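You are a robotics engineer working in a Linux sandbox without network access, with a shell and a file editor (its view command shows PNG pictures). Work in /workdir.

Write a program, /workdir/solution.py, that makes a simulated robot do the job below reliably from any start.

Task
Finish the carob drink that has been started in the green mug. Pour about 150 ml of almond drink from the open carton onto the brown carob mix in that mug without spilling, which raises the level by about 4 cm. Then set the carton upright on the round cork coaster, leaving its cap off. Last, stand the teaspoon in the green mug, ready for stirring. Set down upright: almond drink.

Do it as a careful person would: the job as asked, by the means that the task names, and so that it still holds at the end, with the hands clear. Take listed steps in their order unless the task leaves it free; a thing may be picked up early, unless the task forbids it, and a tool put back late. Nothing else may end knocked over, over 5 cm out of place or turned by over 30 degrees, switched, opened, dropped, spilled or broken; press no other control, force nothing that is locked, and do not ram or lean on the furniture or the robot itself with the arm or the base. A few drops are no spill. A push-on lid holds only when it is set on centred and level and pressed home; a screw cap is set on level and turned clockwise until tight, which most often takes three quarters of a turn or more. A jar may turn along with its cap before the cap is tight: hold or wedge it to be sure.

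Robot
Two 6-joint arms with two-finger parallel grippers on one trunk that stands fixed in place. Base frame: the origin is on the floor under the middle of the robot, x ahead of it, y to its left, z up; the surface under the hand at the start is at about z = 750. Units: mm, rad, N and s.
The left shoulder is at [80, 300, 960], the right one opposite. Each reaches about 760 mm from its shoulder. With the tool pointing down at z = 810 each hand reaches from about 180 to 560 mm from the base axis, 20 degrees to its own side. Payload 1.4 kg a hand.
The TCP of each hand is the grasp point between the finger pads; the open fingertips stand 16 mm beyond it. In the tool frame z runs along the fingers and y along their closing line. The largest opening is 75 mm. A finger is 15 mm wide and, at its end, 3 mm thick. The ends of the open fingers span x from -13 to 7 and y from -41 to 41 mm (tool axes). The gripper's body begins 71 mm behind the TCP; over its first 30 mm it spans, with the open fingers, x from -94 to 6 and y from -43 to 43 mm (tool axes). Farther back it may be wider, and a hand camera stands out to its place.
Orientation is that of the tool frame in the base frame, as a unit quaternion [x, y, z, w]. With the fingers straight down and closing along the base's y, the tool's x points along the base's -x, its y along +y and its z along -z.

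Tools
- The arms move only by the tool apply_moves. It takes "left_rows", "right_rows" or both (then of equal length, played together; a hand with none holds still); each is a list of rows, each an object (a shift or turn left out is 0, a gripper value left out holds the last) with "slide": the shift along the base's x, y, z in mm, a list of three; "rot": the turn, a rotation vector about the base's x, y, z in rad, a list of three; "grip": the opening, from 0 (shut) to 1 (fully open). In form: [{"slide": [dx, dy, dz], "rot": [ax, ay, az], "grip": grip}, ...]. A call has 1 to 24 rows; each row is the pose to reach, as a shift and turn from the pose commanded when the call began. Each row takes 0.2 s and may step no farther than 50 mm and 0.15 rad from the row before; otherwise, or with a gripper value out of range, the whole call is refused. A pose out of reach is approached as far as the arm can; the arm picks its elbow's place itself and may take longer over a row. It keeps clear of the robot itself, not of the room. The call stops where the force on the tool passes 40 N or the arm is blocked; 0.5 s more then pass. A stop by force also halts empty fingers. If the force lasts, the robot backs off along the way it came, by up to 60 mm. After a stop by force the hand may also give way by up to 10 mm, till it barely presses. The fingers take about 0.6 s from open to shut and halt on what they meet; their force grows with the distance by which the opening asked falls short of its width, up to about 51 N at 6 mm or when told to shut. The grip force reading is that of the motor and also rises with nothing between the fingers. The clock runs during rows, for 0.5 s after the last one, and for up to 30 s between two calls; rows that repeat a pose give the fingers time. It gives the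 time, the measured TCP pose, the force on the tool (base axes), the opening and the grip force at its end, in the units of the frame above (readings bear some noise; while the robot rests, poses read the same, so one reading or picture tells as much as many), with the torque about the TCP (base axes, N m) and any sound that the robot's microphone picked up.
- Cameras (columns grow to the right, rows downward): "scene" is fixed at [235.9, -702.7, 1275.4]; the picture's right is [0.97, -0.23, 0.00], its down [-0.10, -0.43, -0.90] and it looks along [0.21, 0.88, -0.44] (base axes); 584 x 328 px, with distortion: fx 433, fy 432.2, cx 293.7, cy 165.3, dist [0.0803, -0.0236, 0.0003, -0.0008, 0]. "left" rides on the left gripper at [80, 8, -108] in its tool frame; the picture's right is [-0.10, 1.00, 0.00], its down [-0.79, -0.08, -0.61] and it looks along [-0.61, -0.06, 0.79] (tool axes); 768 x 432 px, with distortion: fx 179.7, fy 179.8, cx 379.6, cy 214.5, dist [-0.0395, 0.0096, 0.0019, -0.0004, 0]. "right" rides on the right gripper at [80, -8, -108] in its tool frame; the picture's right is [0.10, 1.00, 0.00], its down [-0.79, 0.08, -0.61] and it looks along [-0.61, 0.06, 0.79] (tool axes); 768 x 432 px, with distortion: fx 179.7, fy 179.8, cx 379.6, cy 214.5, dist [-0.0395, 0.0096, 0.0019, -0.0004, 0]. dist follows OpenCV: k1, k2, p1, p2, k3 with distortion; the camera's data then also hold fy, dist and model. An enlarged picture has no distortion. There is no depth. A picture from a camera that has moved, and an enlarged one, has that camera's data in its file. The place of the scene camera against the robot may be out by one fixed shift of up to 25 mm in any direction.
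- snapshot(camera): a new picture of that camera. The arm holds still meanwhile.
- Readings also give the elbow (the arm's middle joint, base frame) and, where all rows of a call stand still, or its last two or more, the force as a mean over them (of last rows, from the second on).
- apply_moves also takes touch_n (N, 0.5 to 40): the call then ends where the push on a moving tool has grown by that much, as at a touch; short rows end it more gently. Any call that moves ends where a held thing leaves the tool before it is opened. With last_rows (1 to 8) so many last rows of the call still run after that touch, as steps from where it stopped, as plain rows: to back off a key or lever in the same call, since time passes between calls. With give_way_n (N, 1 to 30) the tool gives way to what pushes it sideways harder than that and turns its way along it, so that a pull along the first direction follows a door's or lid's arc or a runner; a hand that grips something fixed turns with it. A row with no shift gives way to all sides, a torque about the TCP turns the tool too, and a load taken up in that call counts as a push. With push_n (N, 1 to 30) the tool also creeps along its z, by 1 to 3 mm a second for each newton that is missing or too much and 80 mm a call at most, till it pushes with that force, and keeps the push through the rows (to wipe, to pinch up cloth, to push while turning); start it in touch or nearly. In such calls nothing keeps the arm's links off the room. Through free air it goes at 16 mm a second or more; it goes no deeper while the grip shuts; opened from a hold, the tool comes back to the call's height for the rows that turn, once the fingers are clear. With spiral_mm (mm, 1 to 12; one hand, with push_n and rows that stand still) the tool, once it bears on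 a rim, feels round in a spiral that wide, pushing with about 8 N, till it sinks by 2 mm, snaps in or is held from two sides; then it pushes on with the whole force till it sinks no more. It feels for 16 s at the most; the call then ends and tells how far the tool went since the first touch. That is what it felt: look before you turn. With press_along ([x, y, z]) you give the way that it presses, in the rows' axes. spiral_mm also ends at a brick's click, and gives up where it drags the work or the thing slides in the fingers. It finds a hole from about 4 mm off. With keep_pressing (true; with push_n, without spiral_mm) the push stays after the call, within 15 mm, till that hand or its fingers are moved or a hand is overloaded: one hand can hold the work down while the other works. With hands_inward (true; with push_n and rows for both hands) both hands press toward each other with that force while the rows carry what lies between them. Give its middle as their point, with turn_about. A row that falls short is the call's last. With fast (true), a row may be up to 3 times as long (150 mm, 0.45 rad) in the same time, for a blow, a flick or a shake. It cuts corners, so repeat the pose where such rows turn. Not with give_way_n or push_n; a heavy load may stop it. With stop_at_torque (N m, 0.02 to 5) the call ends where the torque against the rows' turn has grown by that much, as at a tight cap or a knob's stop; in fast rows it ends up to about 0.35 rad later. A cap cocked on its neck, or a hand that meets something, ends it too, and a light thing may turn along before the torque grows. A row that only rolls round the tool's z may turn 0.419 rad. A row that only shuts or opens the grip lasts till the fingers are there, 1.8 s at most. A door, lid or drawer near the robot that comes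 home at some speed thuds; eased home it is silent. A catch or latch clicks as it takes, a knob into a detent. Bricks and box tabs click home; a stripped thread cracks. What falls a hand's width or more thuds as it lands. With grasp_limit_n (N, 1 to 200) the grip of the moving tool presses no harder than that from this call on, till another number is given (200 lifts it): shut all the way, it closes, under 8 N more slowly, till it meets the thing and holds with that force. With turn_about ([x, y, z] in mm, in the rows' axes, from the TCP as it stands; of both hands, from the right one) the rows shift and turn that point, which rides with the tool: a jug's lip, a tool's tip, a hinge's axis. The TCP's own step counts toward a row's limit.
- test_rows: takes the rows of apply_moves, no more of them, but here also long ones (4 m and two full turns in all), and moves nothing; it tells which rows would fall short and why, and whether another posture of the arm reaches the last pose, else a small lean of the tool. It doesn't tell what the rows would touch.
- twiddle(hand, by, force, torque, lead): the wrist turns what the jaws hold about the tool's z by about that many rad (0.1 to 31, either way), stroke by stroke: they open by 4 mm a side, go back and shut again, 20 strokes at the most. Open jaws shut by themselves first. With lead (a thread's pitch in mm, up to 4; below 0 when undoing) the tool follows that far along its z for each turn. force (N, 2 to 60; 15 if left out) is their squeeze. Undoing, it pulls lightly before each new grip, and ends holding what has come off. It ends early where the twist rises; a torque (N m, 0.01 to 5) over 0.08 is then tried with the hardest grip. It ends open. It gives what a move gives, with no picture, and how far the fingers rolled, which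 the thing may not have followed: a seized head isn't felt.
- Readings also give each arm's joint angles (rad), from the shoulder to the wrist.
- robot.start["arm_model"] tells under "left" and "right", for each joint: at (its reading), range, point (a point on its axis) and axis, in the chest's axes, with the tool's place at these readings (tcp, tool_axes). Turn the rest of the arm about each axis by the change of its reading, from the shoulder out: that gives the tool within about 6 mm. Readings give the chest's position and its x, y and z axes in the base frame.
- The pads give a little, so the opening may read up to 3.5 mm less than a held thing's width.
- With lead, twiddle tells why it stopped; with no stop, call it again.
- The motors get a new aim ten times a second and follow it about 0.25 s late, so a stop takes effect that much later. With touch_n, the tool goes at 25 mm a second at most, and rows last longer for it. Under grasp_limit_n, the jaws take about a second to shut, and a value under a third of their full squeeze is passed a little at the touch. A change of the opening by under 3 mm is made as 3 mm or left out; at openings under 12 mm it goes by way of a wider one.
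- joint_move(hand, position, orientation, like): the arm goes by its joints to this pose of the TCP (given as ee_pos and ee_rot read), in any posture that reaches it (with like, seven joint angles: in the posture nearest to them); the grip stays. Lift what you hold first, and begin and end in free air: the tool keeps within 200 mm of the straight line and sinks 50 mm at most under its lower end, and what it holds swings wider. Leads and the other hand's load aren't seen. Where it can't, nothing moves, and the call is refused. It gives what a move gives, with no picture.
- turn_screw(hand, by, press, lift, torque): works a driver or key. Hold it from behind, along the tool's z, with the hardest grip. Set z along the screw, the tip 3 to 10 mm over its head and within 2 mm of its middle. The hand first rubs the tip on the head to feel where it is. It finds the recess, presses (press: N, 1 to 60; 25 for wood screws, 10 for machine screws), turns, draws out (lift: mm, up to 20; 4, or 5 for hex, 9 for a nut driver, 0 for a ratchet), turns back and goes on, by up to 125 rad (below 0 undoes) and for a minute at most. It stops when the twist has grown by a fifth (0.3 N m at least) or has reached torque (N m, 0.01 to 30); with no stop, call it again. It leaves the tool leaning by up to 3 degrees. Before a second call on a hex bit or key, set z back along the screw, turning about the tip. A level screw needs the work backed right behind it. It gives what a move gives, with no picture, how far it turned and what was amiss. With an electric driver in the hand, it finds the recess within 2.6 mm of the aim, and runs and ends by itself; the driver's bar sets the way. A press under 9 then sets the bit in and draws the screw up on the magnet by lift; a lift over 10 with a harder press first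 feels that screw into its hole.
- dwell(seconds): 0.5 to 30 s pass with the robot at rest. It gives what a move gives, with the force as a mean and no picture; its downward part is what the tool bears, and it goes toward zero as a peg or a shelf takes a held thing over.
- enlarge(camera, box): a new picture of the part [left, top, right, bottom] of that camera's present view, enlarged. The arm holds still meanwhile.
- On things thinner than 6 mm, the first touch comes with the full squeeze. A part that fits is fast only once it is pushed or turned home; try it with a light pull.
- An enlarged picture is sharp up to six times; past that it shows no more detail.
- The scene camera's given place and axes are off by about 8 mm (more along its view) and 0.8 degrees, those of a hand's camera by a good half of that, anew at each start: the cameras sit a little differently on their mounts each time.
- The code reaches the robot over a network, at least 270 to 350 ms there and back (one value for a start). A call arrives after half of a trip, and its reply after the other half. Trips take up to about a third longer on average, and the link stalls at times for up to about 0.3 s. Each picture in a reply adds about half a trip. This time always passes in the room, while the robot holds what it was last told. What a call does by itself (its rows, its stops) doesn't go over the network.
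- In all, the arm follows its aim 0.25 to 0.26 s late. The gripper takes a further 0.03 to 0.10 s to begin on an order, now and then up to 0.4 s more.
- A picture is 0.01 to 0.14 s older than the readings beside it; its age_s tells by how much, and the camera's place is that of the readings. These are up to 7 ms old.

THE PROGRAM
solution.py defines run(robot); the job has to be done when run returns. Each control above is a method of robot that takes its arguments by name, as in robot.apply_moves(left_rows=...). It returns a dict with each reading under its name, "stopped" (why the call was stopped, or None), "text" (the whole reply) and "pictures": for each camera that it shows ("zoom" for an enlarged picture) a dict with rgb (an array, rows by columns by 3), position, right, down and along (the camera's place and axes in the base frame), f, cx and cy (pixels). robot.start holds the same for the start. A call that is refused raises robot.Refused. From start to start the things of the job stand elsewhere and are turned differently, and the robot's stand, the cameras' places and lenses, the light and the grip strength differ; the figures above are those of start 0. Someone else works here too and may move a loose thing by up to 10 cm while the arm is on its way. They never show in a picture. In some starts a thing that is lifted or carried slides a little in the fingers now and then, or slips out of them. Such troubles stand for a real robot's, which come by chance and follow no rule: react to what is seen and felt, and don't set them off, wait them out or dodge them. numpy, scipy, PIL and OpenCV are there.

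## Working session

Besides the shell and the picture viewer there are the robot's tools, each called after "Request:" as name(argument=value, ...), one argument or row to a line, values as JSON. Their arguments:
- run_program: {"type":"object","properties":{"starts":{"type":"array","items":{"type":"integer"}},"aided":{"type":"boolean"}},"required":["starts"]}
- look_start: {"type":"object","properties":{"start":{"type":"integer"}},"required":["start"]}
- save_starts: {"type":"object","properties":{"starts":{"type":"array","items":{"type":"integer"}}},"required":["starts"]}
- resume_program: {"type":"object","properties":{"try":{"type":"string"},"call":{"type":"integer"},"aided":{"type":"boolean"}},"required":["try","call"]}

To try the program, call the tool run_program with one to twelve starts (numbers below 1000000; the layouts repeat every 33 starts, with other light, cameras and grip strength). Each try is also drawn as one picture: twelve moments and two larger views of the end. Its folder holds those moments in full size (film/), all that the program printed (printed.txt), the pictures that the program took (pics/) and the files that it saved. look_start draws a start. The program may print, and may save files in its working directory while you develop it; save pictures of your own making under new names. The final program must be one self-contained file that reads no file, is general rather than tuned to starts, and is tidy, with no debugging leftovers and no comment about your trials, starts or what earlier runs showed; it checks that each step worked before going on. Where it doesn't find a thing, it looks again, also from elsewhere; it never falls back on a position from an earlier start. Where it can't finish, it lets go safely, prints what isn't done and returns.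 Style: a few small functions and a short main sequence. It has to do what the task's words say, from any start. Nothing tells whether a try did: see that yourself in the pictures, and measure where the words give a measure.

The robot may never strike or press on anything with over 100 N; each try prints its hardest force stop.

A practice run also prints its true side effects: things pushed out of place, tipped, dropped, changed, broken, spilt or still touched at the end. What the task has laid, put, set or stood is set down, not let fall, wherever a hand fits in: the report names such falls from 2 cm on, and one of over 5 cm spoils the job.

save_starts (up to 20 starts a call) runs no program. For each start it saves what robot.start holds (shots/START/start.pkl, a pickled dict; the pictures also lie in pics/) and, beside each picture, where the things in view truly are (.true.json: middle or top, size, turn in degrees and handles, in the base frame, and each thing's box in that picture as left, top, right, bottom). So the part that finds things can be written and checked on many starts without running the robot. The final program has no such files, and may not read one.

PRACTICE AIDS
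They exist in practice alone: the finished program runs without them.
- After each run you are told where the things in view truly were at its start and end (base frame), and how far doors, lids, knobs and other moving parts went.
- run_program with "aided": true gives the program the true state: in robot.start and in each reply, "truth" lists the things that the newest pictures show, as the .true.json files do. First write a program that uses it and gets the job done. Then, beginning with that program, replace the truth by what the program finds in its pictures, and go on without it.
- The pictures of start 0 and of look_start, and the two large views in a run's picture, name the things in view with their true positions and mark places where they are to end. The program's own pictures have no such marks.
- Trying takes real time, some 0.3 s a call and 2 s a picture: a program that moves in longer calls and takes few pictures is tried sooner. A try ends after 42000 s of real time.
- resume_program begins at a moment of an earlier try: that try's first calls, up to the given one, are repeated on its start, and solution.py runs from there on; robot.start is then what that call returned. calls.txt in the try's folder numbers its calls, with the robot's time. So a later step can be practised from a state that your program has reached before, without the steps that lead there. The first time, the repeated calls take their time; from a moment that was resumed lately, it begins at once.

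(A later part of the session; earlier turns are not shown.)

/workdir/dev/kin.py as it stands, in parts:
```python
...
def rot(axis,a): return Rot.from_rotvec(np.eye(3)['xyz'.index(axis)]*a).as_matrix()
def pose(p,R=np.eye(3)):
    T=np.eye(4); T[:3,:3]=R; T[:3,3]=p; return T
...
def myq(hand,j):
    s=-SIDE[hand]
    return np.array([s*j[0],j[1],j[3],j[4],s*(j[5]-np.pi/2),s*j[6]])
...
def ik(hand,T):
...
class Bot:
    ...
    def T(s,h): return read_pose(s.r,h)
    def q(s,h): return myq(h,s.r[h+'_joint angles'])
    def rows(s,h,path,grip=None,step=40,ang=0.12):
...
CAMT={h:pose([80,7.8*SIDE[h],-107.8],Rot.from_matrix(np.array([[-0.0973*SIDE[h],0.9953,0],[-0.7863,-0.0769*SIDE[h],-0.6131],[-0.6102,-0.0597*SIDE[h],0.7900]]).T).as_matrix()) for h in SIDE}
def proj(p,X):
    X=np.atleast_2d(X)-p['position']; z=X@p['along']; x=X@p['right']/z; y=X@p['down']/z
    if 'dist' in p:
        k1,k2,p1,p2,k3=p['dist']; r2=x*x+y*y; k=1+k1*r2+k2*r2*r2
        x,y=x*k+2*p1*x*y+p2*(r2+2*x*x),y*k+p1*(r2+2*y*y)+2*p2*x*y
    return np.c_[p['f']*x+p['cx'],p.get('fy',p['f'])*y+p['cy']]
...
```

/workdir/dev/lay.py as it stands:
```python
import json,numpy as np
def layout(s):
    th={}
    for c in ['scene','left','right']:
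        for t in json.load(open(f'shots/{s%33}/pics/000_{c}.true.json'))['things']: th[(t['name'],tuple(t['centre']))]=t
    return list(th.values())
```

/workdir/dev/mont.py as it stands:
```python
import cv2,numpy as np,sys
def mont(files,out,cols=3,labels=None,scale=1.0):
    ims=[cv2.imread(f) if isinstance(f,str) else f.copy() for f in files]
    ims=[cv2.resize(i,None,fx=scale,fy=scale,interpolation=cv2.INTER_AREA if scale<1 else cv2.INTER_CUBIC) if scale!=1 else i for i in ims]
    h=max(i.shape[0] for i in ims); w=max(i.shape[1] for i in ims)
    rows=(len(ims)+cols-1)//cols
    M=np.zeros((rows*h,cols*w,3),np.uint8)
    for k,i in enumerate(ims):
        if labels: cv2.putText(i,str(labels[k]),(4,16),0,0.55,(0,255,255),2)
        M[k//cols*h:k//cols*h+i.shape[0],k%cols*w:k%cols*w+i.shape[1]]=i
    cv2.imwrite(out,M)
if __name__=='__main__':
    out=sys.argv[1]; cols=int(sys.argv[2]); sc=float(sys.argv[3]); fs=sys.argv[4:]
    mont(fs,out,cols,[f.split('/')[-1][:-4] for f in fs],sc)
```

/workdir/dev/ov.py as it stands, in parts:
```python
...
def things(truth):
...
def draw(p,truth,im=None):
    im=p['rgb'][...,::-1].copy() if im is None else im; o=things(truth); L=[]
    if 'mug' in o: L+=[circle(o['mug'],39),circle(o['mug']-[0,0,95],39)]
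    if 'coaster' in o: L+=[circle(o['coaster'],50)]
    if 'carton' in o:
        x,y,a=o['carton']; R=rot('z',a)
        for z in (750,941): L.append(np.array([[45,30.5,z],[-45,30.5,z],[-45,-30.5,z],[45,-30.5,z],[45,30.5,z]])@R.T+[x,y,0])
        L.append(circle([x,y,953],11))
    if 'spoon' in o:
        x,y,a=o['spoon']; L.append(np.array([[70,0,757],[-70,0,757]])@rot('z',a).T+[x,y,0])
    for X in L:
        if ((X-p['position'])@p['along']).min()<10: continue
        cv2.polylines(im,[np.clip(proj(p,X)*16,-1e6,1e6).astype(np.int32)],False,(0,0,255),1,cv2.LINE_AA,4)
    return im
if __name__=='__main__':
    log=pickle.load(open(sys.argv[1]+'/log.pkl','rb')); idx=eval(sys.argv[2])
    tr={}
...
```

View /workdir/dev/m.png

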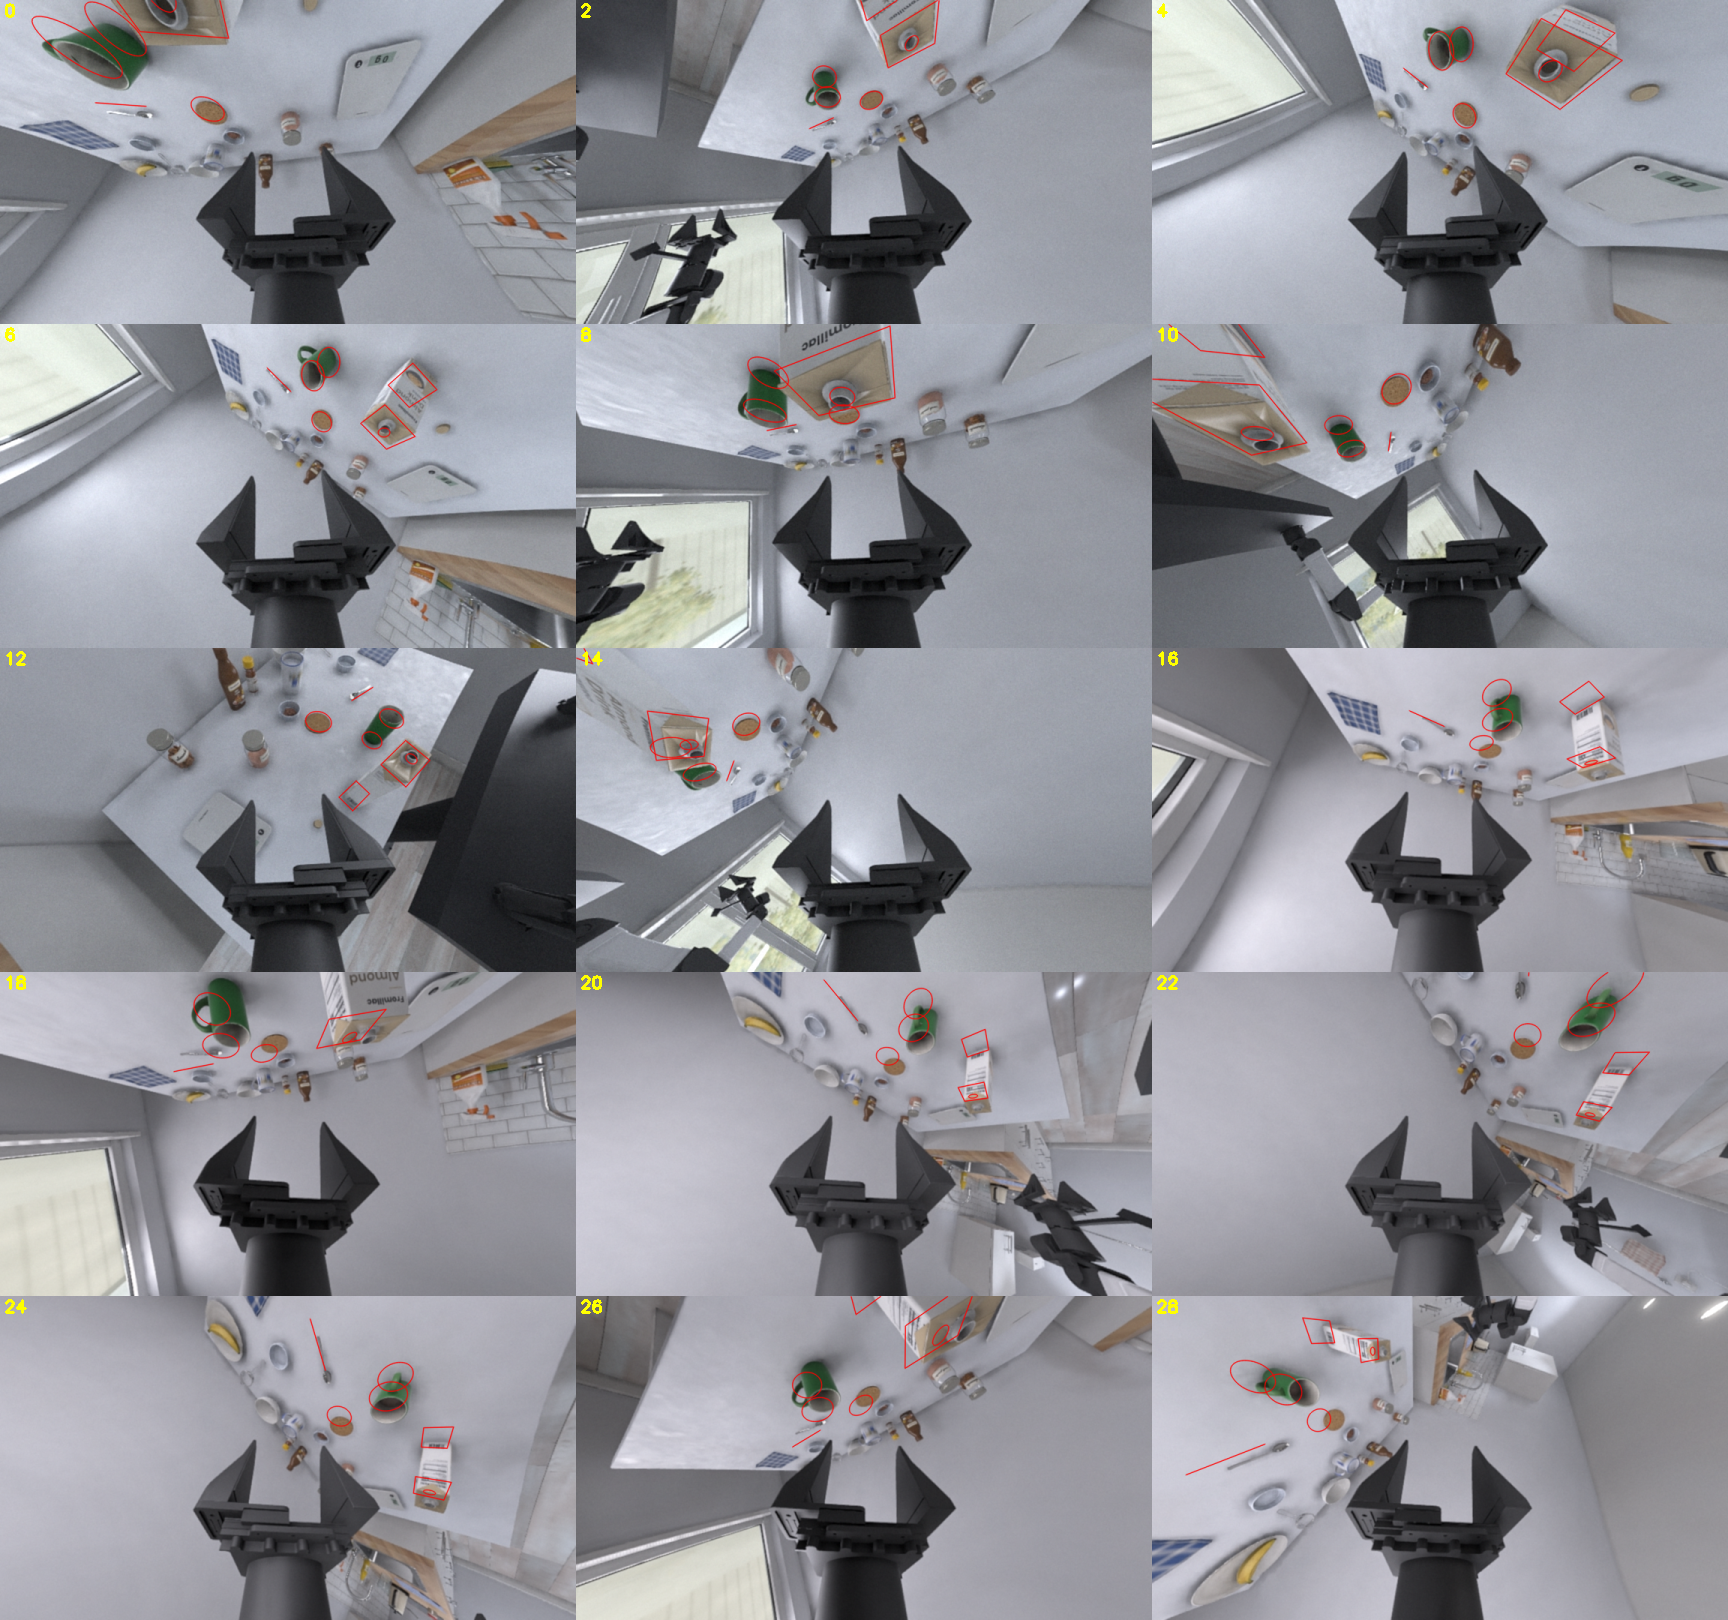

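```bash
cd /workdir; cat > dev/truecam.py <<'E'
import sys; sys.path.insert(0,'dev')
from ov import *
from lay import layout
from scipy.optimize import least_squares, minimize
from scipy.ndimage import map_coordinates
def chans(rgb):
    L=np.log(cv2.GaussianBlur(rgb.astype(np.float32),(0,0),0.6)+6)
    v=L.mean(2); m=(v>np.percentile(v,45))&(np.ptp(L,axis=2)<0.3)
    L=L-np.median(L[m],axis=0)
    g=L[...,1]-np.maximum(L[...,0],L[...,2]); w=L[...,0]-L[...,2]
    return dict(green=np.clip(g/0.3,0,1),cork=np.clip(w/0.6,0,1)*(g<0.05),beige=np.clip(w/0.33,0,1)*(g<0.05),lum=L.mean(2))
def moved(p,x):
    R=Rot.from_rotvec(x[:3]).as_matrix(); q=dict(p)
    for k in('right','down','along'): q[k]=R@p[k]
    q['position']=p['position']+(x[3:6] if len(x)>3 else 0); return q
def samp(im,uv): return map_coordinates(im,[uv[:,1],uv[:,0]],order=1,cval=np.nan)
A=np.linspace(0,2*np.pi,48,endpoint=False); U=np.c_[np.cos(A),np.sin(A),0*A]
def curves(o,cam):
    "points, inward(+colour) direction, channel"
    out=[]; M=o['mug']; K=o['coaster']; x,y,a=o['carton']
    d=cam-M; d[2]=0; dist=np.linalg.norm(d); d/=dist; near=U@d>0.35
    out.append((M+U[near]*37.3,U[near],'green'))
    out.append((M-[0,0,93]+U[U@d>0.5]*38.3,-U[U@d>0.5],'green'))
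    if dist>50:
      for s in(1,-1):
        n=rot('z',s*np.arccos(39/dist))@d; z=np.linspace(5,88,12)
        out.append((M+n*39-np.outer(z,[0,0,1]),np.tile(-n,(12,1)),'green'))
    d=cam-K; d[2]=0; d/=np.linalg.norm(d)
    out.append((K+U*50-np.outer((U@d>0.1)*5.5,[0,0,1]),-U,'cork'))
    R=rot('z',a); t=np.linspace(-0.9,0.9,14)
    for n,e in (([1,0,0],[0,30,0]),([-1,0,0],[0,30,0]),([0,1,0],[44,0,0]),([0,-1,0],[44,0,0])):
        n=np.array(n); P=(n*[44.5,29.5,0]+np.outer(t,e)+[0,0,941])@R.T+[x,y,0]
        if n[0] and (cam-P[0])@(R@n)>0: continue
        out.append((P,np.tile(-R@n,(len(t),1)),'beige'))
    return out
def fit(p,o):
    ch=chans(p['rgb']); bl={k:cv2.GaussianBlur(v.astype(np.float32),(0,0),2.5) for k,v in ch.items()}
    cv=curves(o,p['position'].copy())
    def score(x):
        q=moved(p,x); s=0
        for P,N,c in cv:
            if ((P-q['position'])@q['along']).min()<20: continue
            s+=np.nansum(samp(bl[c],proj(q,P+N*6))-samp(bl[c],proj(q,P-N*6)))
        return -s
    g=np.radians(np.arange(-7.5,8,2.5)); cand=sorted(((score(np.array([a,b,c])),(a,b,c)) for a in g for b in g for c in g))[:3]
    res=[minimize(lambda y:score(y*[.03,.03,.03,8,8,8])+0.5*(y[3:]**2).sum(),np.r_[np.array(c)/.03,0,0,0],method='Powell',options=dict(xtol=.03,ftol=1e-3)) for _,c in cand]
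    x=min(res,key=lambda r:r.fun).x*[.03,.03,.03,8,8,8]
    for reach in (6,4,3):
        q=moved(p,x); E=[]
        for i,(P,N,c) in enumerate(curves(o,q['position'].copy())):
            if ((P-q['position'])@q['along']).min()<20: continue
            u=proj(q,P); t=proj(q,P+np.cross(N,[0,0,1]) if np.ptp(P[:,2])<20 else P+[0,0,1])-u; n=np.c_[-t[:,1],t[:,0]]; n/=np.linalg.norm(n,axis=1)[:,None]
            n*=np.sign(((proj(q,P+N)-u)*n).sum(1))[:,None]
            s=np.arange(-reach-1.5,reach+1.6,0.25); pr=samp(ch[c],(u[:,None]+n[:,None]*s[:,None]).reshape(-1,2)).reshape(len(u),-1)
            d=pr[:,8:]-pr[:,:-8]; ok=~np.isnan(d).any(1); d=np.nan_to_num(d); k=d.argmax(1)
            for j in np.where(ok&(d.max(1)>0.35)&(k>1)&(k<d.shape[1]-2))[0]:
                w=np.clip(d[j]-0.6*d[j].max(),0,None)*(abs(np.arange(d.shape[1])-k[j])<8)
                E.append(np.r_[P[j],u[j]+n[j]*(w@s[4:-4]/w.sum()),n[j],'green cork beige'.split().index(c)])
        if len(E)<20: return None
        E=np.array(E)
        f=lambda x:np.r_[((proj(moved(p,x),E[:,:3])-E[:,3:5])*E[:,5:7]).sum(1),x[3:]/30]
        r=least_squares(f,x,loss='soft_l1',f_scale=0.5,x_scale=[.01]*3+[3]*3); x=r.x
    cnt=np.bincount(E[:,7].astype(int)[abs(r.fun[:-3])<1.2],minlength=3)
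    return x,cnt,np.median(abs(r.fun)),E,np.sqrt(np.diag(np.linalg.inv(r.jac.T@r.jac)))
if __name__=='__main__':
    for run in sys.argv[1:]:
        s=int(run.split('start')[1]); log=pickle.load(open(run+'/log.pkl','rb')); o=things(layout(s)); out=[]; ims=[]
        for i,e in enumerate(log):
            r=fit(e['pic'],o)
            if r is None: continue
            x,cnt,med,E,sd=r; h=e['cam']; q=myq(h,e['r'][h+'_joint angles']); p=e['pic']
            Rc=np.c_[p['right'],p['down'],p['along']]; Rt=Rc@CAMT[h][:3,:3].T
            tcp=p['position']-Rt@CAMT[h][:3,3]; Rn=Rot.from_rotvec(x[:3]).as_matrix()@Rt; tcp2=p['position']+x[3:]-Rn@CAMT[h][:3,3]
            q2=ik(h,pose(tcp2,Rn)); 
            print(i,h[0],cnt,f'{med:.2f}','q',np.round(q,2),'rot(tool)',np.round(np.degrees(x[:3]@Rt),1),'dTCP',np.round(tcp2-tcp,0),'dq',None if q2 is None else np.round(np.degrees(q2-q),1),f'sd {np.degrees(sd[:3].max()):.2f}')
            out.append(dict(i=i,hand=h,q=q,x=x,cnt=cnt,med=med,E=E,sd=sd,pic={k:v for k,v in p.items() if k!='rgb'}))
            ims.append(draw(moved(p,x),layout(s)))
        pickle.dump(out,open(run+'/true.pkl','wb')); mont(ims[::2],run+'/fit.png',3,[o['i'] for o in out[::2]],0.75)
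E
time python3 dev/truecam.py runs/005_start3
```

```text
0 l [32 31 18] 0.58 q [-0.    0.56  0.77  1.41 -0.    0.  ] rot(tool) [-0.1 -0.4  3.3] dTCP [-5.  1.  4.] dq [-0.3 -2.   2.5 -0.8 -0.1  3. ] sd 0.25
1 r [51 42  9] 0.47 q [0.   0.09 1.37 1.26 0.   0.  ] rot(tool) [ 2.   3.1 -0.9] dTCP [-11. -19.   8.] dq [-2.1  1.2 -3.8  5.7  1.3 -2.9] sd 0.35
2 l [31 35 40] 0.46 q [-0.76  0.08  1.1   1.45 -0.27 -0.15] rot(tool) [-1.8  0.2  3.7] dTCP [-10.  -9.  -1.] dq [-4.4  0.6 -0.3  1.5 -3.8 -0.5] sd 0.33
3 l [24 46 33] 0.53 q [ 0.06 -0.17  1.64  1.44  0.72  1.34] rot(tool) [-0.4 -0.3  3.5] dTCP [-3.  8.  1.] dq [ 2.2 -0.9  0.7  1.7  0.7  5.9] sd 0.27
4 l [30 29 53] 0.82 q [-0.06  0.39  0.98  1.35  0.59 -0.47] rot(tool) [-0.6 -1.1  3.6] dTCP [-7. -3. -0.] dq [-1.2 -2.7  3.5 -2.3 -1.3  1.9] sd 0.27
5 l [31 38 41] 0.40 q [ 0.88 -0.18  2.35  1.22  1.08 -1.43] rot(tool) [-0.1  0.5  4.2] dTCP [-2.  4. 11.] dq [ 1.5  1.5 -3.2  4.9  0.1  7.6] sd 0.27
6 l [30 32 40] 0.54 q [-0.4  -0.18  1.24  1.29  0.18 -0.92] rot(tool) [-1.3 -1.   3.8] dTCP [ -9. -12.   1.] dq [-6.   0.3 -1.6  1.2 -5.7 -0.2] sd 0.39
7 l [23 42 30] 0.51 q [-0.01 -0.24  1.76  0.87  0.48  1.15] rot(tool) [-0.2 -0.5  3.4] dTCP [-2.  9.  3.] dq [ 2.2 -1.   0.4  1.   1.9  5. ] sd 0.31
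8 l [25 25 33] 0.32 q [-0.17 -0.13  1.92  0.57  0.19  0.13] rot(tool) [-0.6 -0.6  3.6] dTCP [-7.  3. -0.] dq [-0.5 -2.4  2.5 -0.8 -0.8  3.1] sd 0.18
9 l [23 30 53] 0.66 q [-0.98 -0.15  1.13  1.34 -0.41  1.27] rot(tool) [-0.7  0.7  4.5] dTCP [-7. -4. -4.] dq [-3.3 -2.   4.1 -1.7 -3.3  2.4] sd 0.37
10 l [37 36 19] 0.62 q [0.03 0.3  1.17 0.98 0.63 1.25] rot(tool) [ 0.2 -0.1  4. ] dTCP [2. 4. 4.] dq [ 0.5  0.4 -1.4  1.5  0.5  4.6] sd 0.28
11 l [22 39 51] 0.72 q [-0.76 -0.09  1.43  1.33 -0.15  1.53] rot(tool) [-0.4  1.2  4.4] dTCP [-4. -3. -1.] dq [-2.2 -1.3  2.1 -1.  -2.1  2.7] sd 0.39
12 l [37 38  1] 0.50 q [ 0.66  0.76  0.98  1.44  0.91 -1.68] rot(tool) [-1.6  2.2  3.1] dTCP [ 6. 15. -5.] dq [  1.4   8.9 -13.    8.5   2.3   7.4] sd 0.92
13 l [33 27 54] 0.53 q [-0.21 -0.09  1.68  0.93 -0.14 -0.02] rot(tool) [-0.7 -0.9  3.1] dTCP [-6. -2. -3.] dq [-1.5 -2.1  2.9 -1.4 -1.5  1.9] sd 0.20
14 l [19 43 18] 0.56 q [ 0.58 -0.38  1.68  0.71  0.78  1.01] rot(tool) [-0.1 -0.8  2.6] dTCP [-4. 12.  2.] dq [ 3.7  0.6 -0.4  1.   3.9  4.4] sd 0.26
15 l [41  0 30] 0.21 q [0.67 0.26 1.76 1.35 1.22 0.11] rot(tool) [-0.1 -0.3  2.8] dTCP [-7.  4.  5.] dq [ 1.4 -0.4 -0.9  4.3 -0.4  6. ] sd 0.53
16 r [35 47 31] 0.70 q [ 0.41 -0.36  1.57  1.22  0.18  0.18] rot(tool) [ 3.8  1.2 -1. ] dTCP [-13. -13.  -6.] dq [ 1.5 -2.1  2.1  2.3  4.5  0.6] sd 0.42
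17 r [35 38 37] 0.48 q [ 0.42  0.39  0.88  1.42 -0.75 -0.06] rot(tool) [4.4 3.3 1.2] dTCP [ 3. -9. -3.] dq [ 0.3  4.5 -9.   8.2  4.8 -1. ] sd 0.26
18 r [40 27 32] 0.72 q [1.18 0.28 1.26 1.06 0.76 1.3 ] rot(tool) [ 3.3 -3.8 -3.7] dTCP [-1. -8. -8.] dq [ 1.5  1.8 -0.5  3.3  5.2  0.6] sd 0.41
19 r [39 41 28] 0.50 q [ 0.    0.22  1.09  1.44 -0.94 -0.11] rot(tool) [3.1 2.4 1.7] dTCP [ -4. -11.  -5.] dq [-0.8  1.7 -3.5  6.   3.  -2.3] sd 0.38
20 r [34 30 39] 0.55 q [ 0.49  0.01  0.98  1.44  0.13 -0.11] rot(tool) [ 3.5  3.2 -1.7] dTCP [ -6. -12.   4.] dq [ 1.1  2.  -4.7  5.6  4.6 -0.4] sd 0.37
21 r [40 33 24] 0.70 q [ 0.93 -0.04  1.62  0.96  0.49  0.94] rot(tool) [ 5.  -2.2 -2.7] dTCP [-5. -8. -3.] dq [ 2.7  1.6 -1.5  4.7  6.1  1.6] sd 0.34
22 r [40 33 38] 0.58 q [ 0.08  0.08  0.7   1.34 -0.17 -0.71] rot(tool) [ 0.1  4.1 -0.5] dTCP [ -2. -11.   0.] dq [ -0.4   6.7 -13.2   9.6   2.5  -1.2] sd 0.31
23 r [36 30 36] 0.45 q [ 0.35  0.02  1.29  1.22 -0.05  0.06] rot(tool) [ 3.9  2.5 -0.9] dTCP [ -7. -13.   1.] dq [ 0.5  0.3 -1.7  4.2  4.1 -0.6] sd 0.34
24 r [38 27 40] 0.44 q [ 0.48  0.34  0.79  1.39  0.35 -0.42] rot(tool) [ 2.3  3.9 -2.6] dTCP [-2. -8. 13.] dq [  0.8   7.3 -15.   11.    4.2  -1. ] sd 0.36
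25 r [37 32 41] 0.57 q [ 0.18 -0.13  0.87  1.32 -0.15 -0.74] rot(tool) [ 0.3  4.  -0.6] dTCP [ -4. -13.  -0.] dq [-0.5  2.9 -6.2  6.1  2.6 -1.3] sd 0.34
26 r [28 36 25] 0.88 q [0.99 0.27 1.32 1.07 0.5  1.59] rot(tool) [ 1.7 -4.3 -2.7] dTCP [ -3. -11.  -9.] dq [ 1.5 -0.3  2.4  0.8  4.8 -0.1] sd 0.44
27 r [37 42 27] 0.52 q [ 0.33 -0.06  1.56  1.12 -0.99  0.01] rot(tool) [3.9 1.8 1.5] dTCP [ -2. -10.  -8.] dq [-0.2  0.1 -0.8  4.4  3.8 -1.5] sd 0.25
28 r [34 34 38] 0.57 q [-0.02 -0.06  1.05  1.34 -1.14  0.66] rot(tool) [ 4.  -1.   1.9] dTCP [-0.  0. -8.] dq [ 1.   0.3 -1.5  3.6  4.4  0.1] sd 0.35
29 r [30 29 29] 0.60 q [1.15 0.35 1.15 0.68 0.66 1.4 ] rot(tool) [ 1.9 -3.3 -3.2] dTCP [ -5. -12. -15.] dq [ 1.4 -1.7  5.  -0.9  4.7 -1.1] sd 0.23
real	0m37.647s
user	0m37.506s
sys	0m0.280s
```

```bash
cd /workdir; (python3 dev/truecam.py runs/005_start8 runs/005_start14 > /tmp/a.txt &  python3 dev/truecam.py runs/005_start21 > /tmp/b.txt; wait); cat /tmp/a.txt /tmp/b.txt | cut -c1-170
```

```text
0 l [44 48 42] 0.31 q [ 0.01  0.1   1.35  1.26 -0.    0.  ] rot(tool) [-0.   4.3  3.4] dTCP [-1. -3. -5.] dq [-1.1  4.1 -4.5  4.9 -0.4  2.5] sd 0.23
1 r [49 43 12] 0.53 q [-0.    0.09  1.38  1.26  0.01 -0.  ] rot(tool) [-3.5  1.4  3.7] dTCP [-16.  -5.   5.] dq [-3.2 -1.6  0.4  2.8 -4.7  0.6] sd 0.33
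2 l [45  0 35] 0.32 q [-1.06 -0.17  1.99  0.2  -0.62 -1.51] rot(tool) [-6.1 -1.3  6.9] dTCP [ 17.  -4. -22.] dq [ 1.5  6.6 -6.6  6.9 -0.3  3.5] sd 0.78
3 l [17 48 21] 0.58 q [ 0.07 -0.07  1.65  1.08  0.2  -0.28] rot(tool) [0.2 6.4 4.8] dTCP [4. 8. 2.] dq [ 1.7  7.7 -9.8  9.1  2.3  7.8] sd 0.32
4 l [40 48 42] 0.34 q [ 0.04  0.04  1.18  1.35  0.64 -0.6 ] rot(tool) [-2.6  2.9  0.6] dTCP [ 4. -0. -2.] dq [-0.6  5.5 -8.   6.9 -0.8  2.8] sd 0.26
5 l [14 48 36] 0.45 q [-0.04 -0.2   1.66  1.28  0.75  0.09] rot(tool) [-0.1  2.2  0.1] dTCP [-3.  1. -4.] dq [-0.2  1.5 -1.   2.4 -0.3  1.9] sd 0.56
6 l [53 36 34] 0.27 q [-0.84 -0.11  1.79  1.09 -0.57 -1.12] rot(tool) [-4.3  0.7  6.2] dTCP [ 2. 10. -7.] dq [ 0.8  3.3 -2.2  3.3 -1.   4.4] sd 0.15
7 l [40 48 37] 0.32 q [-0.7   0.51  0.83  1.34 -0.12 -0.8 ] rot(tool) [-5.1  3.1  4.4] dTCP [  3.   1. -11.] dq [ -0.4  12.  -19.6  13.6  -1.5   3.4] sd 0.14
8 l [47 10 47] 0.51 q [-0.89 -0.2   1.86  0.41 -0.18 -1.35] rot(tool) [-5.3  0.8  5.6] dTCP [ 10.   6. -27.] dq [ 2.1  3.3 -1.7  3.4  1.3  5.7] sd 0.23
9 l [47 31 36] 0.38 q [-0.99 -0.17  1.49  1.   -0.62 -1.36] rot(tool) [-4.3 -0.   7.2] dTCP [  6.   4. -16.] dq [ 0.8  3.6 -2.7  3.8 -0.3  5.1] sd 0.15
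10 l [50 46 16] 0.42 q [ 0.62 -0.31  1.67  0.99  0.18  0.92] rot(tool) [3.9 2.4 2.5] dTCP [  7. -14. -10.] dq [-3.9  2.7 -2.   3.7 -2.3  0.3] sd 0.42
11 l [14 48 23] 0.45 q [-0.38 -0.05  1.71  1.07 -0.46 -0.53] rot(tool) [-2.2  2.8  5.1] dTCP [-1.  4. -8.] dq [ 0.2  3.2 -2.   2.8 -0.4  3.6] sd 0.26
12 l [49  0 33] 0.32 q [-1.1  -0.16  2.01  0.2  -0.79 -1.46] rot(tool) [-5.3 -1.2  7.8] dTCP [ 17.  -4. -20.] dq [ 1.8  6.4 -6.3  6.4 -0.2  3.8] sd 0.73
13 l [14 48 35] 0.36 q [ 0.12 -0.31  1.6   1.38  0.17  0.05] rot(tool) [0.  3.3 2.1] dTCP [-6. -7. -7.] dq [-2.2  0.9  0.3  1.8 -1.1  0.5] sd 0.65
14 l [ 5 48 34] 0.51 q [ 0.33 -0.34  1.77  1.46  0.79  0.44] rot(tool) [2.8 3.2 1.2] dTCP [-2.  6.  3.] dq [ 1.7  4.9 -4.2  7.4  1.1  8. ] sd 0.91
15 l [43 48 40] 0.33 q [ 0.01  0.29  1.2   1.41  0.44 -0.17] rot(tool) [-1.   3.9  1.4] dTCP [ 1. -1.  2.] dq [-0.6  5.4 -8.2  7.1 -0.5  2.7] sd 0.25
16 r [29 40 40] 0.48 q [ 0.19  0.06  1.09  1.16 -0.63  1.28] rot(tool) [0.1 4.5 4.8] dTCP [  4. -15.   8.] dq [-4.6  4.4 -6.3  6.5 -7.5 -0.6] sd 0.31
17 r [42 39 37] 0.51 q [-0.41  0.16  0.49  1.34 -0.63 -1.18] rot(tool) [-2.7 -3.   4.2] dTCP [ 4. -7. -4.] dq None sd 0.36
18 r [33 48 37] 0.64 q [ 0.1   0.04  0.89  1.35 -0.54 -1.12] rot(tool) [-2.7 -2.3  3.9] dTCP [-6. -5. -0.] dq [-3.   2.7 -4.6  5.2 -5.3  0.4] sd 0.40
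19 r [38 24 32] 0.26 q [-0.27 -0.25  1.49  1.42 -1.04  0.55] rot(tool) [-4.1  1.3  4.4] dTCP [-8. -1.  9.] dq [-2.7 -0.9  1.7  1.5 -5.3  1.2] sd 0.33
20 r [25 20 33] 0.59 q [ 0.35  0.25  2.12 -0.76 -0.99  1.44] rot(tool) [1.5 2.9 3.4] dTCP [-8. -9. -1.] dq [-1.1 -0.9 -0.3  5.1 -3.8  0. ] sd 0.25
21 r [39  7 33] 0.32 q [ 0.83 -0.03  1.2   1.29 -0.06  0.55] rot(tool) [-3.3  4.1  3.2] dTCP [ -7. -16.  -2.] dq [-5.1 -1.7  2.2  2.1 -8.  -1.1] sd 1.12
22 r [36 30 40] 0.53 q [ 0.51  0.22  0.46  1.18  0.11 -1.11] rot(tool) [-4.2 -2.1  1.5] dTCP [ 7.  6. -6.] dq None sd 0.28
23 r [40 30 35] 0.46 q [-0.76 -0.11  1.8   1.28 -1.17  1.52] rot(tool) [-0.3  5.1  4.8] dTCP [  7. -20.  13.] dq [-2.3  5.5 -4.7  5.7 -5.4 -2.2] sd 0.46
24 r [32 34 41] 0.45 q [ 0.1  -0.    0.94  1.05 -1.14  1.3 ] rot(tool) [-0.9  3.8  4.7] dTCP [ -1. -17.  13.] dq [ -4.    6.2 -11.   10.5  -7.6  -1.2] sd 0.32
25 r [50 45  8] 0.74 q [-0.27  0.19  1.09  0.71 -0.59 -1.13] rot(tool) [-3.1 -2.7  3.9] dTCP [ 3. -7. -3.] dq [-2.6  4.8 -7.5  5.6 -5.9  1.2] sd 0.35
26 r [38 28 33] 0.32 q [ 0.46 -0.07  1.47  0.9  -0.14  0.14] rot(tool) [-2.6  2.2  3.5] dTCP [-8. -2. -7.] dq [-1.9 -0.1  1.3  1.1 -4.2  1.9] sd 0.29
27 r [38 28 33] 0.37 q [ 0.15  0.08  1.    1.45 -1.06  0.32] rot(tool) [-3.7  0.8  4.2] dTCP [-9. -7. 10.] dq [-2.3 -0.  -0.   3.2 -5.   0.7] sd 0.29
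28 r [39 20 30] 0.22 q [-0.03 -0.34  1.86  1.18 -0.65  1.02] rot(tool) [-2.3  3.4  4.7] dTCP [-6.  1.  4.] dq [-2.2 -0.9  2.2  0.2 -5.   2.2] sd 0.31
29 r [38 20 31] 0.29 q [ 0.54 -0.28  1.66  0.83 -0.27  1.04] rot(tool) [-0.8  3.7  4. ] dTCP [-6. -8. -5.] dq [-3.6 -0.8  2.1  0.7 -6.4  1.3] sd 0.29
0 l [37 48  3] 0.36 q [ 0.01  0.56  0.75  1.42 -0.    0.01] rot(tool) [-2.9 -3.4 -3.1] dTCP [-19.  -9.   6.] dq [ -2.2 -10.   14.6  -7.9  -4.1  -5.1] sd 0.50
1 r [51 48  0] 0.40 q [-0.    0.08  1.37  1.26 -0.   -0.  ] rot(tool) [ 1.1 -3.2  3.5] dTCP [-28.  -7.  17.] dq [-1.4 -7.7  4.7 -0.1  0.5  2.1] sd 0.88
2 l [49 44  0] 0.45 q [0.47 0.29 0.87 1.48 0.73 1.25] rot(tool) [-3.2  2.6 -0.3] dTCP [-21. -11.  26.] dq [-1.8 -3.9 -2.3  2.1 -4.5 -4.2] sd 1.15
3 l [45 30 37] 0.49 q [ 0.14 -0.1   1.29  1.39  0.46 -0.05] rot(tool) [-1.2 -1.2 -1.4] dTCP [-8.  3.  6.] dq [ 0.4 -1.6 -0.1  0.6 -1.  -1.6] sd 0.22
4 l [22 30 28] 0.48 q [ 0.19 -0.25  2.    0.71  0.02  0.01] rot(tool) [-0.2 -1.3 -2.4] dTCP [-6.  3.  3.] dq [ 1.3 -2.   1.3 -0.5  0.5 -1.6] sd 0.20
5 l [35 33 41] 0.36 q [ 0.52  0.37  1.38  1.19  0.74 -1.73] rot(tool) [ 0.5 -0.7 -1.4] dTCP [-2.  3.  4.] dq [ 0.3 -0.4 -0.7  0.8 -0.6 -1.4] sd 0.26
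6 l [47 24 32] 0.25 q [-0.26 -0.09  1.31  1.4   0.05 -0.28] rot(tool) [-1.5 -1.9 -1.4] dTCP [-7. -3.  3.] dq [-2.2 -2.1  1.3 -0.6 -3.  -3.4] sd 0.22
7 l [38 34 42] 0.42 q [ 0.48 -0.    1.83  0.96  0.77 -1.19] rot(tool) [ 0.2 -1.  -1.4] dTCP [-6.  3.  6.] dq [ 0.8 -1.4 -0.1  1.3 -0.5 -1. ] sd 0.22
8 l [34 30 45] 0.54 q [ 0.03 -0.35  1.77  0.81  0.4  -1.36] rot(tool) [ 0.6 -1.5 -1.1] dTCP [-6. -3.  5.] dq [-1.5 -1.7  0.4  0.1 -2.6 -2.6] sd 0.25
9 l [38 31 35] 0.48 q [ 0.25 -0.11  1.39  1.35  0.88  0.02] rot(tool) [-1.  -0.4 -0.7] dTCP [-8.  2.  2.] dq [ 0.5 -1.3  0.1  1.  -0.8 -0.6] sd 0.20
10 l [33 18 39] 0.57 q [-0.75 -0.25  1.76  0.99 -0.66 -0.87] rot(tool) [ 0.6 -1.9 -2. ] dTCP [-5. -2. -1.] dq [-1.6 -1.8  2.4 -1.5 -2.  -2.5] sd 0.26
11 l [38 32 42] 0.40 q [ 0.67  0.11  1.78  0.87  1.05 -1.06] rot(tool) [-0.1 -0.6 -1.5] dTCP [-6.  4.  5.] dq [ 1.1 -0.6 -0.7  2.5 -0.2  0.1] sd 0.22
12 l [34 29 41] 0.51 q [ 1.06 -0.23  2.23  0.98  1.15 -1.23] rot(tool) [ 0.1 -0.2 -1.3] dTCP [-10.   5.   4.] dq [ 2.8  1.1 -1.8  6.5  0.2  5. ] sd 0.27
13 l [33 46 41] 0.49 q [-0.68 -0.11  0.92  1.33 -0.24  1.49] rot(tool) [-0.7  0.6 -1.6] dTCP [-8. -2. 12.] dq [-2.5  2.7 -7.1  3.9 -3.  -2.7] sd 0.27
14 l [32 37 34] 0.55 q [-0.32  0.09  1.61  0.78  0.05 -0.84] rot(tool) [-1.  -1.5 -1.6] dTCP [-3. -6.  2.] dq [-1.8 -0.3 -0.3  0.3 -3.  -3.1] sd 0.19
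15 l [31 41 40] 0.63 q [-0.86  0.55  0.59  1.38 -0.67 -1.69] rot(tool) [ 0.8 -1.5 -2.2] dTCP [-4. -9.  2.] dq [-1.8  1.  -1.1  0.7 -2.6 -3.7] sd 0.48
16 r [39 47 39] 0.50 q [ 0.67  0.05  1.07  1.25  0.4  -0.03] rot(tool) [-0.  -2.4  3.8] dTCP [-11.  -4.   3.] dq [ 0.2 -4.6  5.2 -3.1  0.1  2.8] sd 0.34
17 r [51 44 22] 0.34 q [-0.63  0.17  1.74  1.39 -1.14  1.35] rot(tool) [-1.2  0.8 -0.6] dTCP [-14.  -9.   3.] dq [-3.1 -0.4  0.8  4.2 -0.4 -6.1] sd 0.52
18 r [40 39 39] 0.64 q [ 0.72  0.12  1.29  0.88 -0.36  0.35] rot(tool) [-0.4 -2.1  1.3] dTCP [-11.  -2.   4.] dq [ 0.9 -3.8  4.9 -3.3  0.9  2.6] sd 0.33
19 r [33 43 34] 0.73 q [ 0.54  0.32  1.36  0.6  -0.64  0.4 ] rot(tool) [ 0.5 -1.8  0.3] dTCP [-16.   3.   5.] dq [ 1.8 -4.   5.1 -3.4  2.5  2.6] sd 0.37
20 r [46 47 37] 0.38 q [-0.44 -0.21  2.12  1.18 -1.    1.8 ] rot(tool) [-1.7  1.2 -0.2] dTCP [-13.  -6.   6.] dq [-3.2 -2.6  1.3  3.  -1.  -3.5] sd 0.47
21 r [43 48 33] 0.38 q [-0.76  0.33  1.1   1.13 -1.27  1.9 ] rot(tool) [-0.7  1.4  0.5] dTCP [-13. -13.   5.] dq [-2.8  1.7 -3.   5.8 -2.7 -4.5] sd 0.46
22 r [46 48 28] 0.60 q [ 0.26 -0.13  1.36  1.31 -0.82 -0.25] rot(tool) [ 1.8 -1.9  0.2] dTCP [-18.  -4.   4.] dq [ 0.5 -5.6  4.2 -2.1  1.6  3. ] sd 0.51
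23 r [44 23 51] 0.45 q [ 0.96 -0.12  1.62  0.84  0.24  1.25] rot(tool) [-2.7 -1.5  3.2] dTCP [-15.   5.   1.] dq [ 3.3 -3.5  5.1 -4.1  2.9  4.5] sd 0.33
24 r [13 48  9] 0.68 q [ 0.52  0.43  1.05  0.52 -0.02 -0.99] rot(tool) [ 1.8 -0.7  2.2] dTCP [-7. -1. 11.] dq [ 0.3 -1.9  1.5 -1.2  0.8  2.2] sd 0.50
25 r [34 43 39] 0.62 q [ 1.14 -0.24  1.95 -0.45  1.26 -1.68] rot(tool) [1.2 0.8 5. ] dTCP [-19. -10.   4.] dq [ 2.8 -2.3  2.9 -9.8  3.1 -3.5] sd 0.27
26 r [41 45 36] 0.57 q [ 0.69  0.11  1.26  1.12 -0.36  0.24] rot(tool) [-0.2 -2.5  1.2] dTCP [-13.  -0.   3.] dq [ 1.3 -4.6  5.7 -3.9  1.4  3. ] sd 0.51
27 r [46 48 31] 0.47 q [-0.23 -0.17  1.03  1.45 -0.48 -0.73] rot(tool) [ 2.1 -1.9  1.5] dTCP [-17. -13.   8.] dq [-6.2 -2.8  0.8  0.9 -4.4 -1.8] sd 0.51
28 r [31 47 31] 0.66 q [ 0.52  0.55  0.9   1.09 -0.65 -0.1 ] rot(tool) [ 1.5 -1.7  0.4] dTCP [-11.  -1.   4.] dq [ 0.8 -5.3  7.8 -5.1  1.9  2.4] sd 0.33
29 r [35 44 41] 0.58 q [ 0.3   0.34  0.89  1.17 -1.11  0.61] rot(tool) [ 0.  -0.7 -0.3] dTCP [-16.  -1.   5.] dq [ 0.6 -4.6  5.5 -2.7  0.8  1.5] sd 0.43
0 l [42 48 38] 0.37 q [-0.01 -0.25  1.68  1.29 -0.   -0.01] rot(tool) [ 0.1 -2.4 -0.3] dTCP [10. -4.  1.] dq [-1.   0.2  0.2 -2.7 -0.4 -1.1] sd 0.29
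1 r [48 47 11] 0.60 q [ 0.    0.09  1.36  1.26  0.   -0.  ] rot(tool) [-0.9 -1.  -1.7] dTCP [1. 2. 3.] dq [ 0.  -0.3  0.  -0.6 -0.9 -1.7] sd 0.45
2 l [30 48 42] 0.39 q [-0.35 -0.02  1.57  1.02 -0.13 -0.1 ] rot(tool) [-0.1 -1.9 -0.1] dTCP [ 14. -10.   2.] dq [-1.   2.2 -2.1 -1.9 -0.9 -0.6] sd 0.22
3 l [29 41 26] 0.38 q [-0.11  0.05  1.38  0.89  0.07  0.78] rot(tool) [-1.3 -1.7  0.4] dTCP [  5. -17.   7.] dq [-2.7  0.5 -0.7 -1.9 -1.7 -1.5] sd 0.20
4 l [50  0 41] 0.24 q [ 0.86 -0.3   1.84  1.07  1.15  1.63] rot(tool) [-2.3 -0.8  1.2] dTCP [-10.  -8.  16.] dq [ 0.7 -4.3  1.  -0.9  1.2 -2.6] sd 0.84
5 l [26 48 39] 0.32 q [-0.45 -0.26  1.61  0.65 -0.5   1.06] rot(tool) [-1.6 -0.8 -0. ] dTCP [  3. -18.   5.] dq [-3.4  1.8 -1.2 -1.9 -3.2 -0.6] sd 0.18
6 l [31 48 23] 0.54 q [-0.23  0.15  1.53  0.85  0.2   0.37] rot(tool) [-0.9 -1.9  0.7] dTCP [  8. -17.   4.] dq [-2.4  1.2 -1.4 -2.2 -1.6 -1.7] sd 0.18
7 l [33 48 37] 0.41 q [-1.15 -0.05  1.55  0.61 -0.65 -1.39] rot(tool) [ 0.9 -0.6  0.4] dTCP [11.  0.  7.] dq [ 1.9  0.9 -1.4 -1.5  1.3  2.3] sd 0.23
8 l [41 26 14] 0.28 q [ 0.27 -0.12  1.58  0.67  0.72  1.13] rot(tool) [ 0.4 -1.4  1.9] dTCP [ 10. -20.  18.] dq [-3.8  2.1 -5.1  1.1 -1.8 -0.8] sd 0.42
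9 l [46  0 39] 0.26 q [ 0.97 -0.09  1.29  1.3   0.9   1.15] rot(tool) [-2.  -1.1  0.5] dTCP [-4. -1. 21.] dq [ 0.6 -0.1 -4.1  1.1  0.4 -1.6] sd 0.70
10 l [41 48 40] 0.31 q [ 0.07 -0.3   1.37  1.42  0.3   0.2 ] rot(tool) [-0.7 -2.4  0.6] dTCP [ 7. -9. 10.] dq [-3.2  0.3 -1.6 -1.8 -2.2 -2.7] sd 0.27
11 l [51  0 40] 0.22 q [ 0.93  0.3   2.03  1.35  1.17 -1.18] rot(tool) [1.8 1.  2.2] dTCP [-11.   3. -14.] dq [ 2.2  0.8  3.3 -2.8  0.5  4.2] sd 0.97
12 l [23 29 17] 0.42 q [ 0.38 -0.36  1.64  0.55  0.53  1.17] rot(tool) [-5.3 -0.1 -2.5] dTCP [-36.  -1. -12.] dq [  2.3 -10.6  12.5  -7.3  -0.1  -4.7] sd 0.23
13 l [32 27 27] 0.30 q [0.56 0.42 0.62 1.37 0.69 1.24] rot(tool) [-1.8 -1.8  0.9] dTCP [-1. -7. 14.] dq [-0.6 -2.5  2.  -2.8  0.5 -1.4] sd 0.23
14 l [23 48 33] 0.34 q [-0.81 -0.2   2.01  1.41 -0.64  1.83] rot(tool) [-1.1  0.3 -1.3] dTCP [-18.  -1. -19.] dq [-4.  -2.2  6.2 -2.5  0.3 -5.4] sd 0.17
15 l [42 48 42] 0.32 q [ 0.32 -0.32  1.61  1.36  0.26  0.26] rot(tool) [-0.1 -2.6  0.3] dTCP [ 9. -2.  5.] dq [-1.1 -0.2 -0.1 -2.6 -0.1 -1.3] sd 0.30
16 r [31 48 36] 0.60 q [ 0.62 -0.17  1.62  0.99 -0.16  1.6 ] rot(tool) [-0.6  0.4 -1.5] dTCP [-1. -2. -1.] dq [-0.6 -0.7  1.3 -1.1 -0.9 -1.8] sd 0.53
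17 r [11 48 50] 0.29 q [ 1.1   0.23  1.43  0.63  0.27 -1.53] rot(tool) [ 1.5  0.8 -0.7] dTCP [-10.   0. -15.] dq [ 1.7 -2.1  7.4 -6.5  2.1 -0. ] sd 0.37
18 r [39 42 25] 0.51 q [ 0.09 -0.3   1.66  1.19 -0.54  0.83] rot(tool) [-1.1 -0.4 -1.4] dTCP [-6.  3.  3.] dq [ 0.5 -1.7  1.1 -0.8 -0.2 -0.2] sd 0.45
19 r [28 37 49] 0.36 q [ 1.05 -0.35  1.97  0.38 -0.03 -1.87] rot(tool) [-0.3 -0.4 -2. ] dTCP [-5.  7. -9.] dq [ 1.3  0.4  1.8 -1.9  1.1 -1.4] sd 0.31
20 r [20 39 37] 0.47 q [ 0.82  0.52  0.7   1.17 -0.04  0.88] rot(tool) [-0.7 -0.2 -1.8] dTCP [-3.  5. -4.] dq [ 0.6 -1.4  3.8 -3.   0.1 -1.3] sd 0.37
21 r [37 38 28] 0.53 q [ 0.48  0.06  1.31  1.22 -0.28  0.7 ] rot(tool) [-0.3 -0.2 -1.4] dTCP [-4.  5.  3.] dq [ 1.  -0.1 -0.4  0.1  0.4 -0.4] sd 0.43
22 r [45 39 35] 0.39 q [-0.24 -0.13  2.06  0.93 -1.07  1.25] rot(tool) [-1.2  0.4 -1.7] dTCP [-4.  0.  3.] dq [-0.3 -1.3  1.3 -1.6 -0.9 -0.4] sd 0.49
23 r [39 42 21] 0.58 q [ 0.65 -0.25  1.72  0.96 -0.15  0.85] rot(tool) [-0.2 -0.5 -1.3] dTCP [-8.  5.  2.] dq [ 2.3 -0.7  0.1 -0.1  1.6  0.6] sd 0.39
24 r [33 33 44] 0.52 q [ 0.65  0.35  0.82  1.32  0.48 -0.03] rot(tool) [-0.8 -0.8 -1.1] dTCP [-1.  6. -6.] dq [ 0.5 -1.4  4.  -3.1 -0.5 -1. ] sd 0.36
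25 r [41 41 25] 0.55 q [-0.04 -0.11  1.52  0.42 -1.2  -1.5 ] rot(tool) [-0.4 -1.2 -1.6] dTCP [-6.  6.  5.] dq [ 0.8 -0.  -1.   1.6 -0.4 -2.1] sd 0.38
26 r [45 36 28] 0.49 q [ 0.24 -0.13  1.24  1.32 -0.29 -0.1 ] rot(tool) [-0.7 -0.8 -1. ] dTCP [-4.  1.  1.] dq [-0.1 -1.1  1.1 -0.7 -0.8 -0.8] sd 0.41
27 r [35 32 44] 0.45 q [ 0.3   0.18  1.56  0.74 -0.61  1.07] rot(tool) [-0.2 -0.3 -1.3] dTCP [0. 4. 3.] dq [ 0.6  0.2 -0.8 -0.   0.4 -0.6] sd 0.36
28 r [34 34 44] 0.49 q [ 0.11  0.07  1.72  0.28 -0.95  1.44] rot(tool) [ 0.3  0.3 -1.6] dTCP [-2.  7.  6.] dq [ 1.1  0.3 -2.   1.5  0.6 -1.2] sd 0.36
29 r [33 37 27] 0.45 q [ 0.62  0.2   1.34  0.95 -0.28  0.86] rot(tool) [-0.   0.1 -1.2] dTCP [-1.  5.  2.] dq [ 0.6  0.9 -1.7  0.7  0.1 -0.8] sd 0.35
```

View /workdir/runs/005_start3/fit.png

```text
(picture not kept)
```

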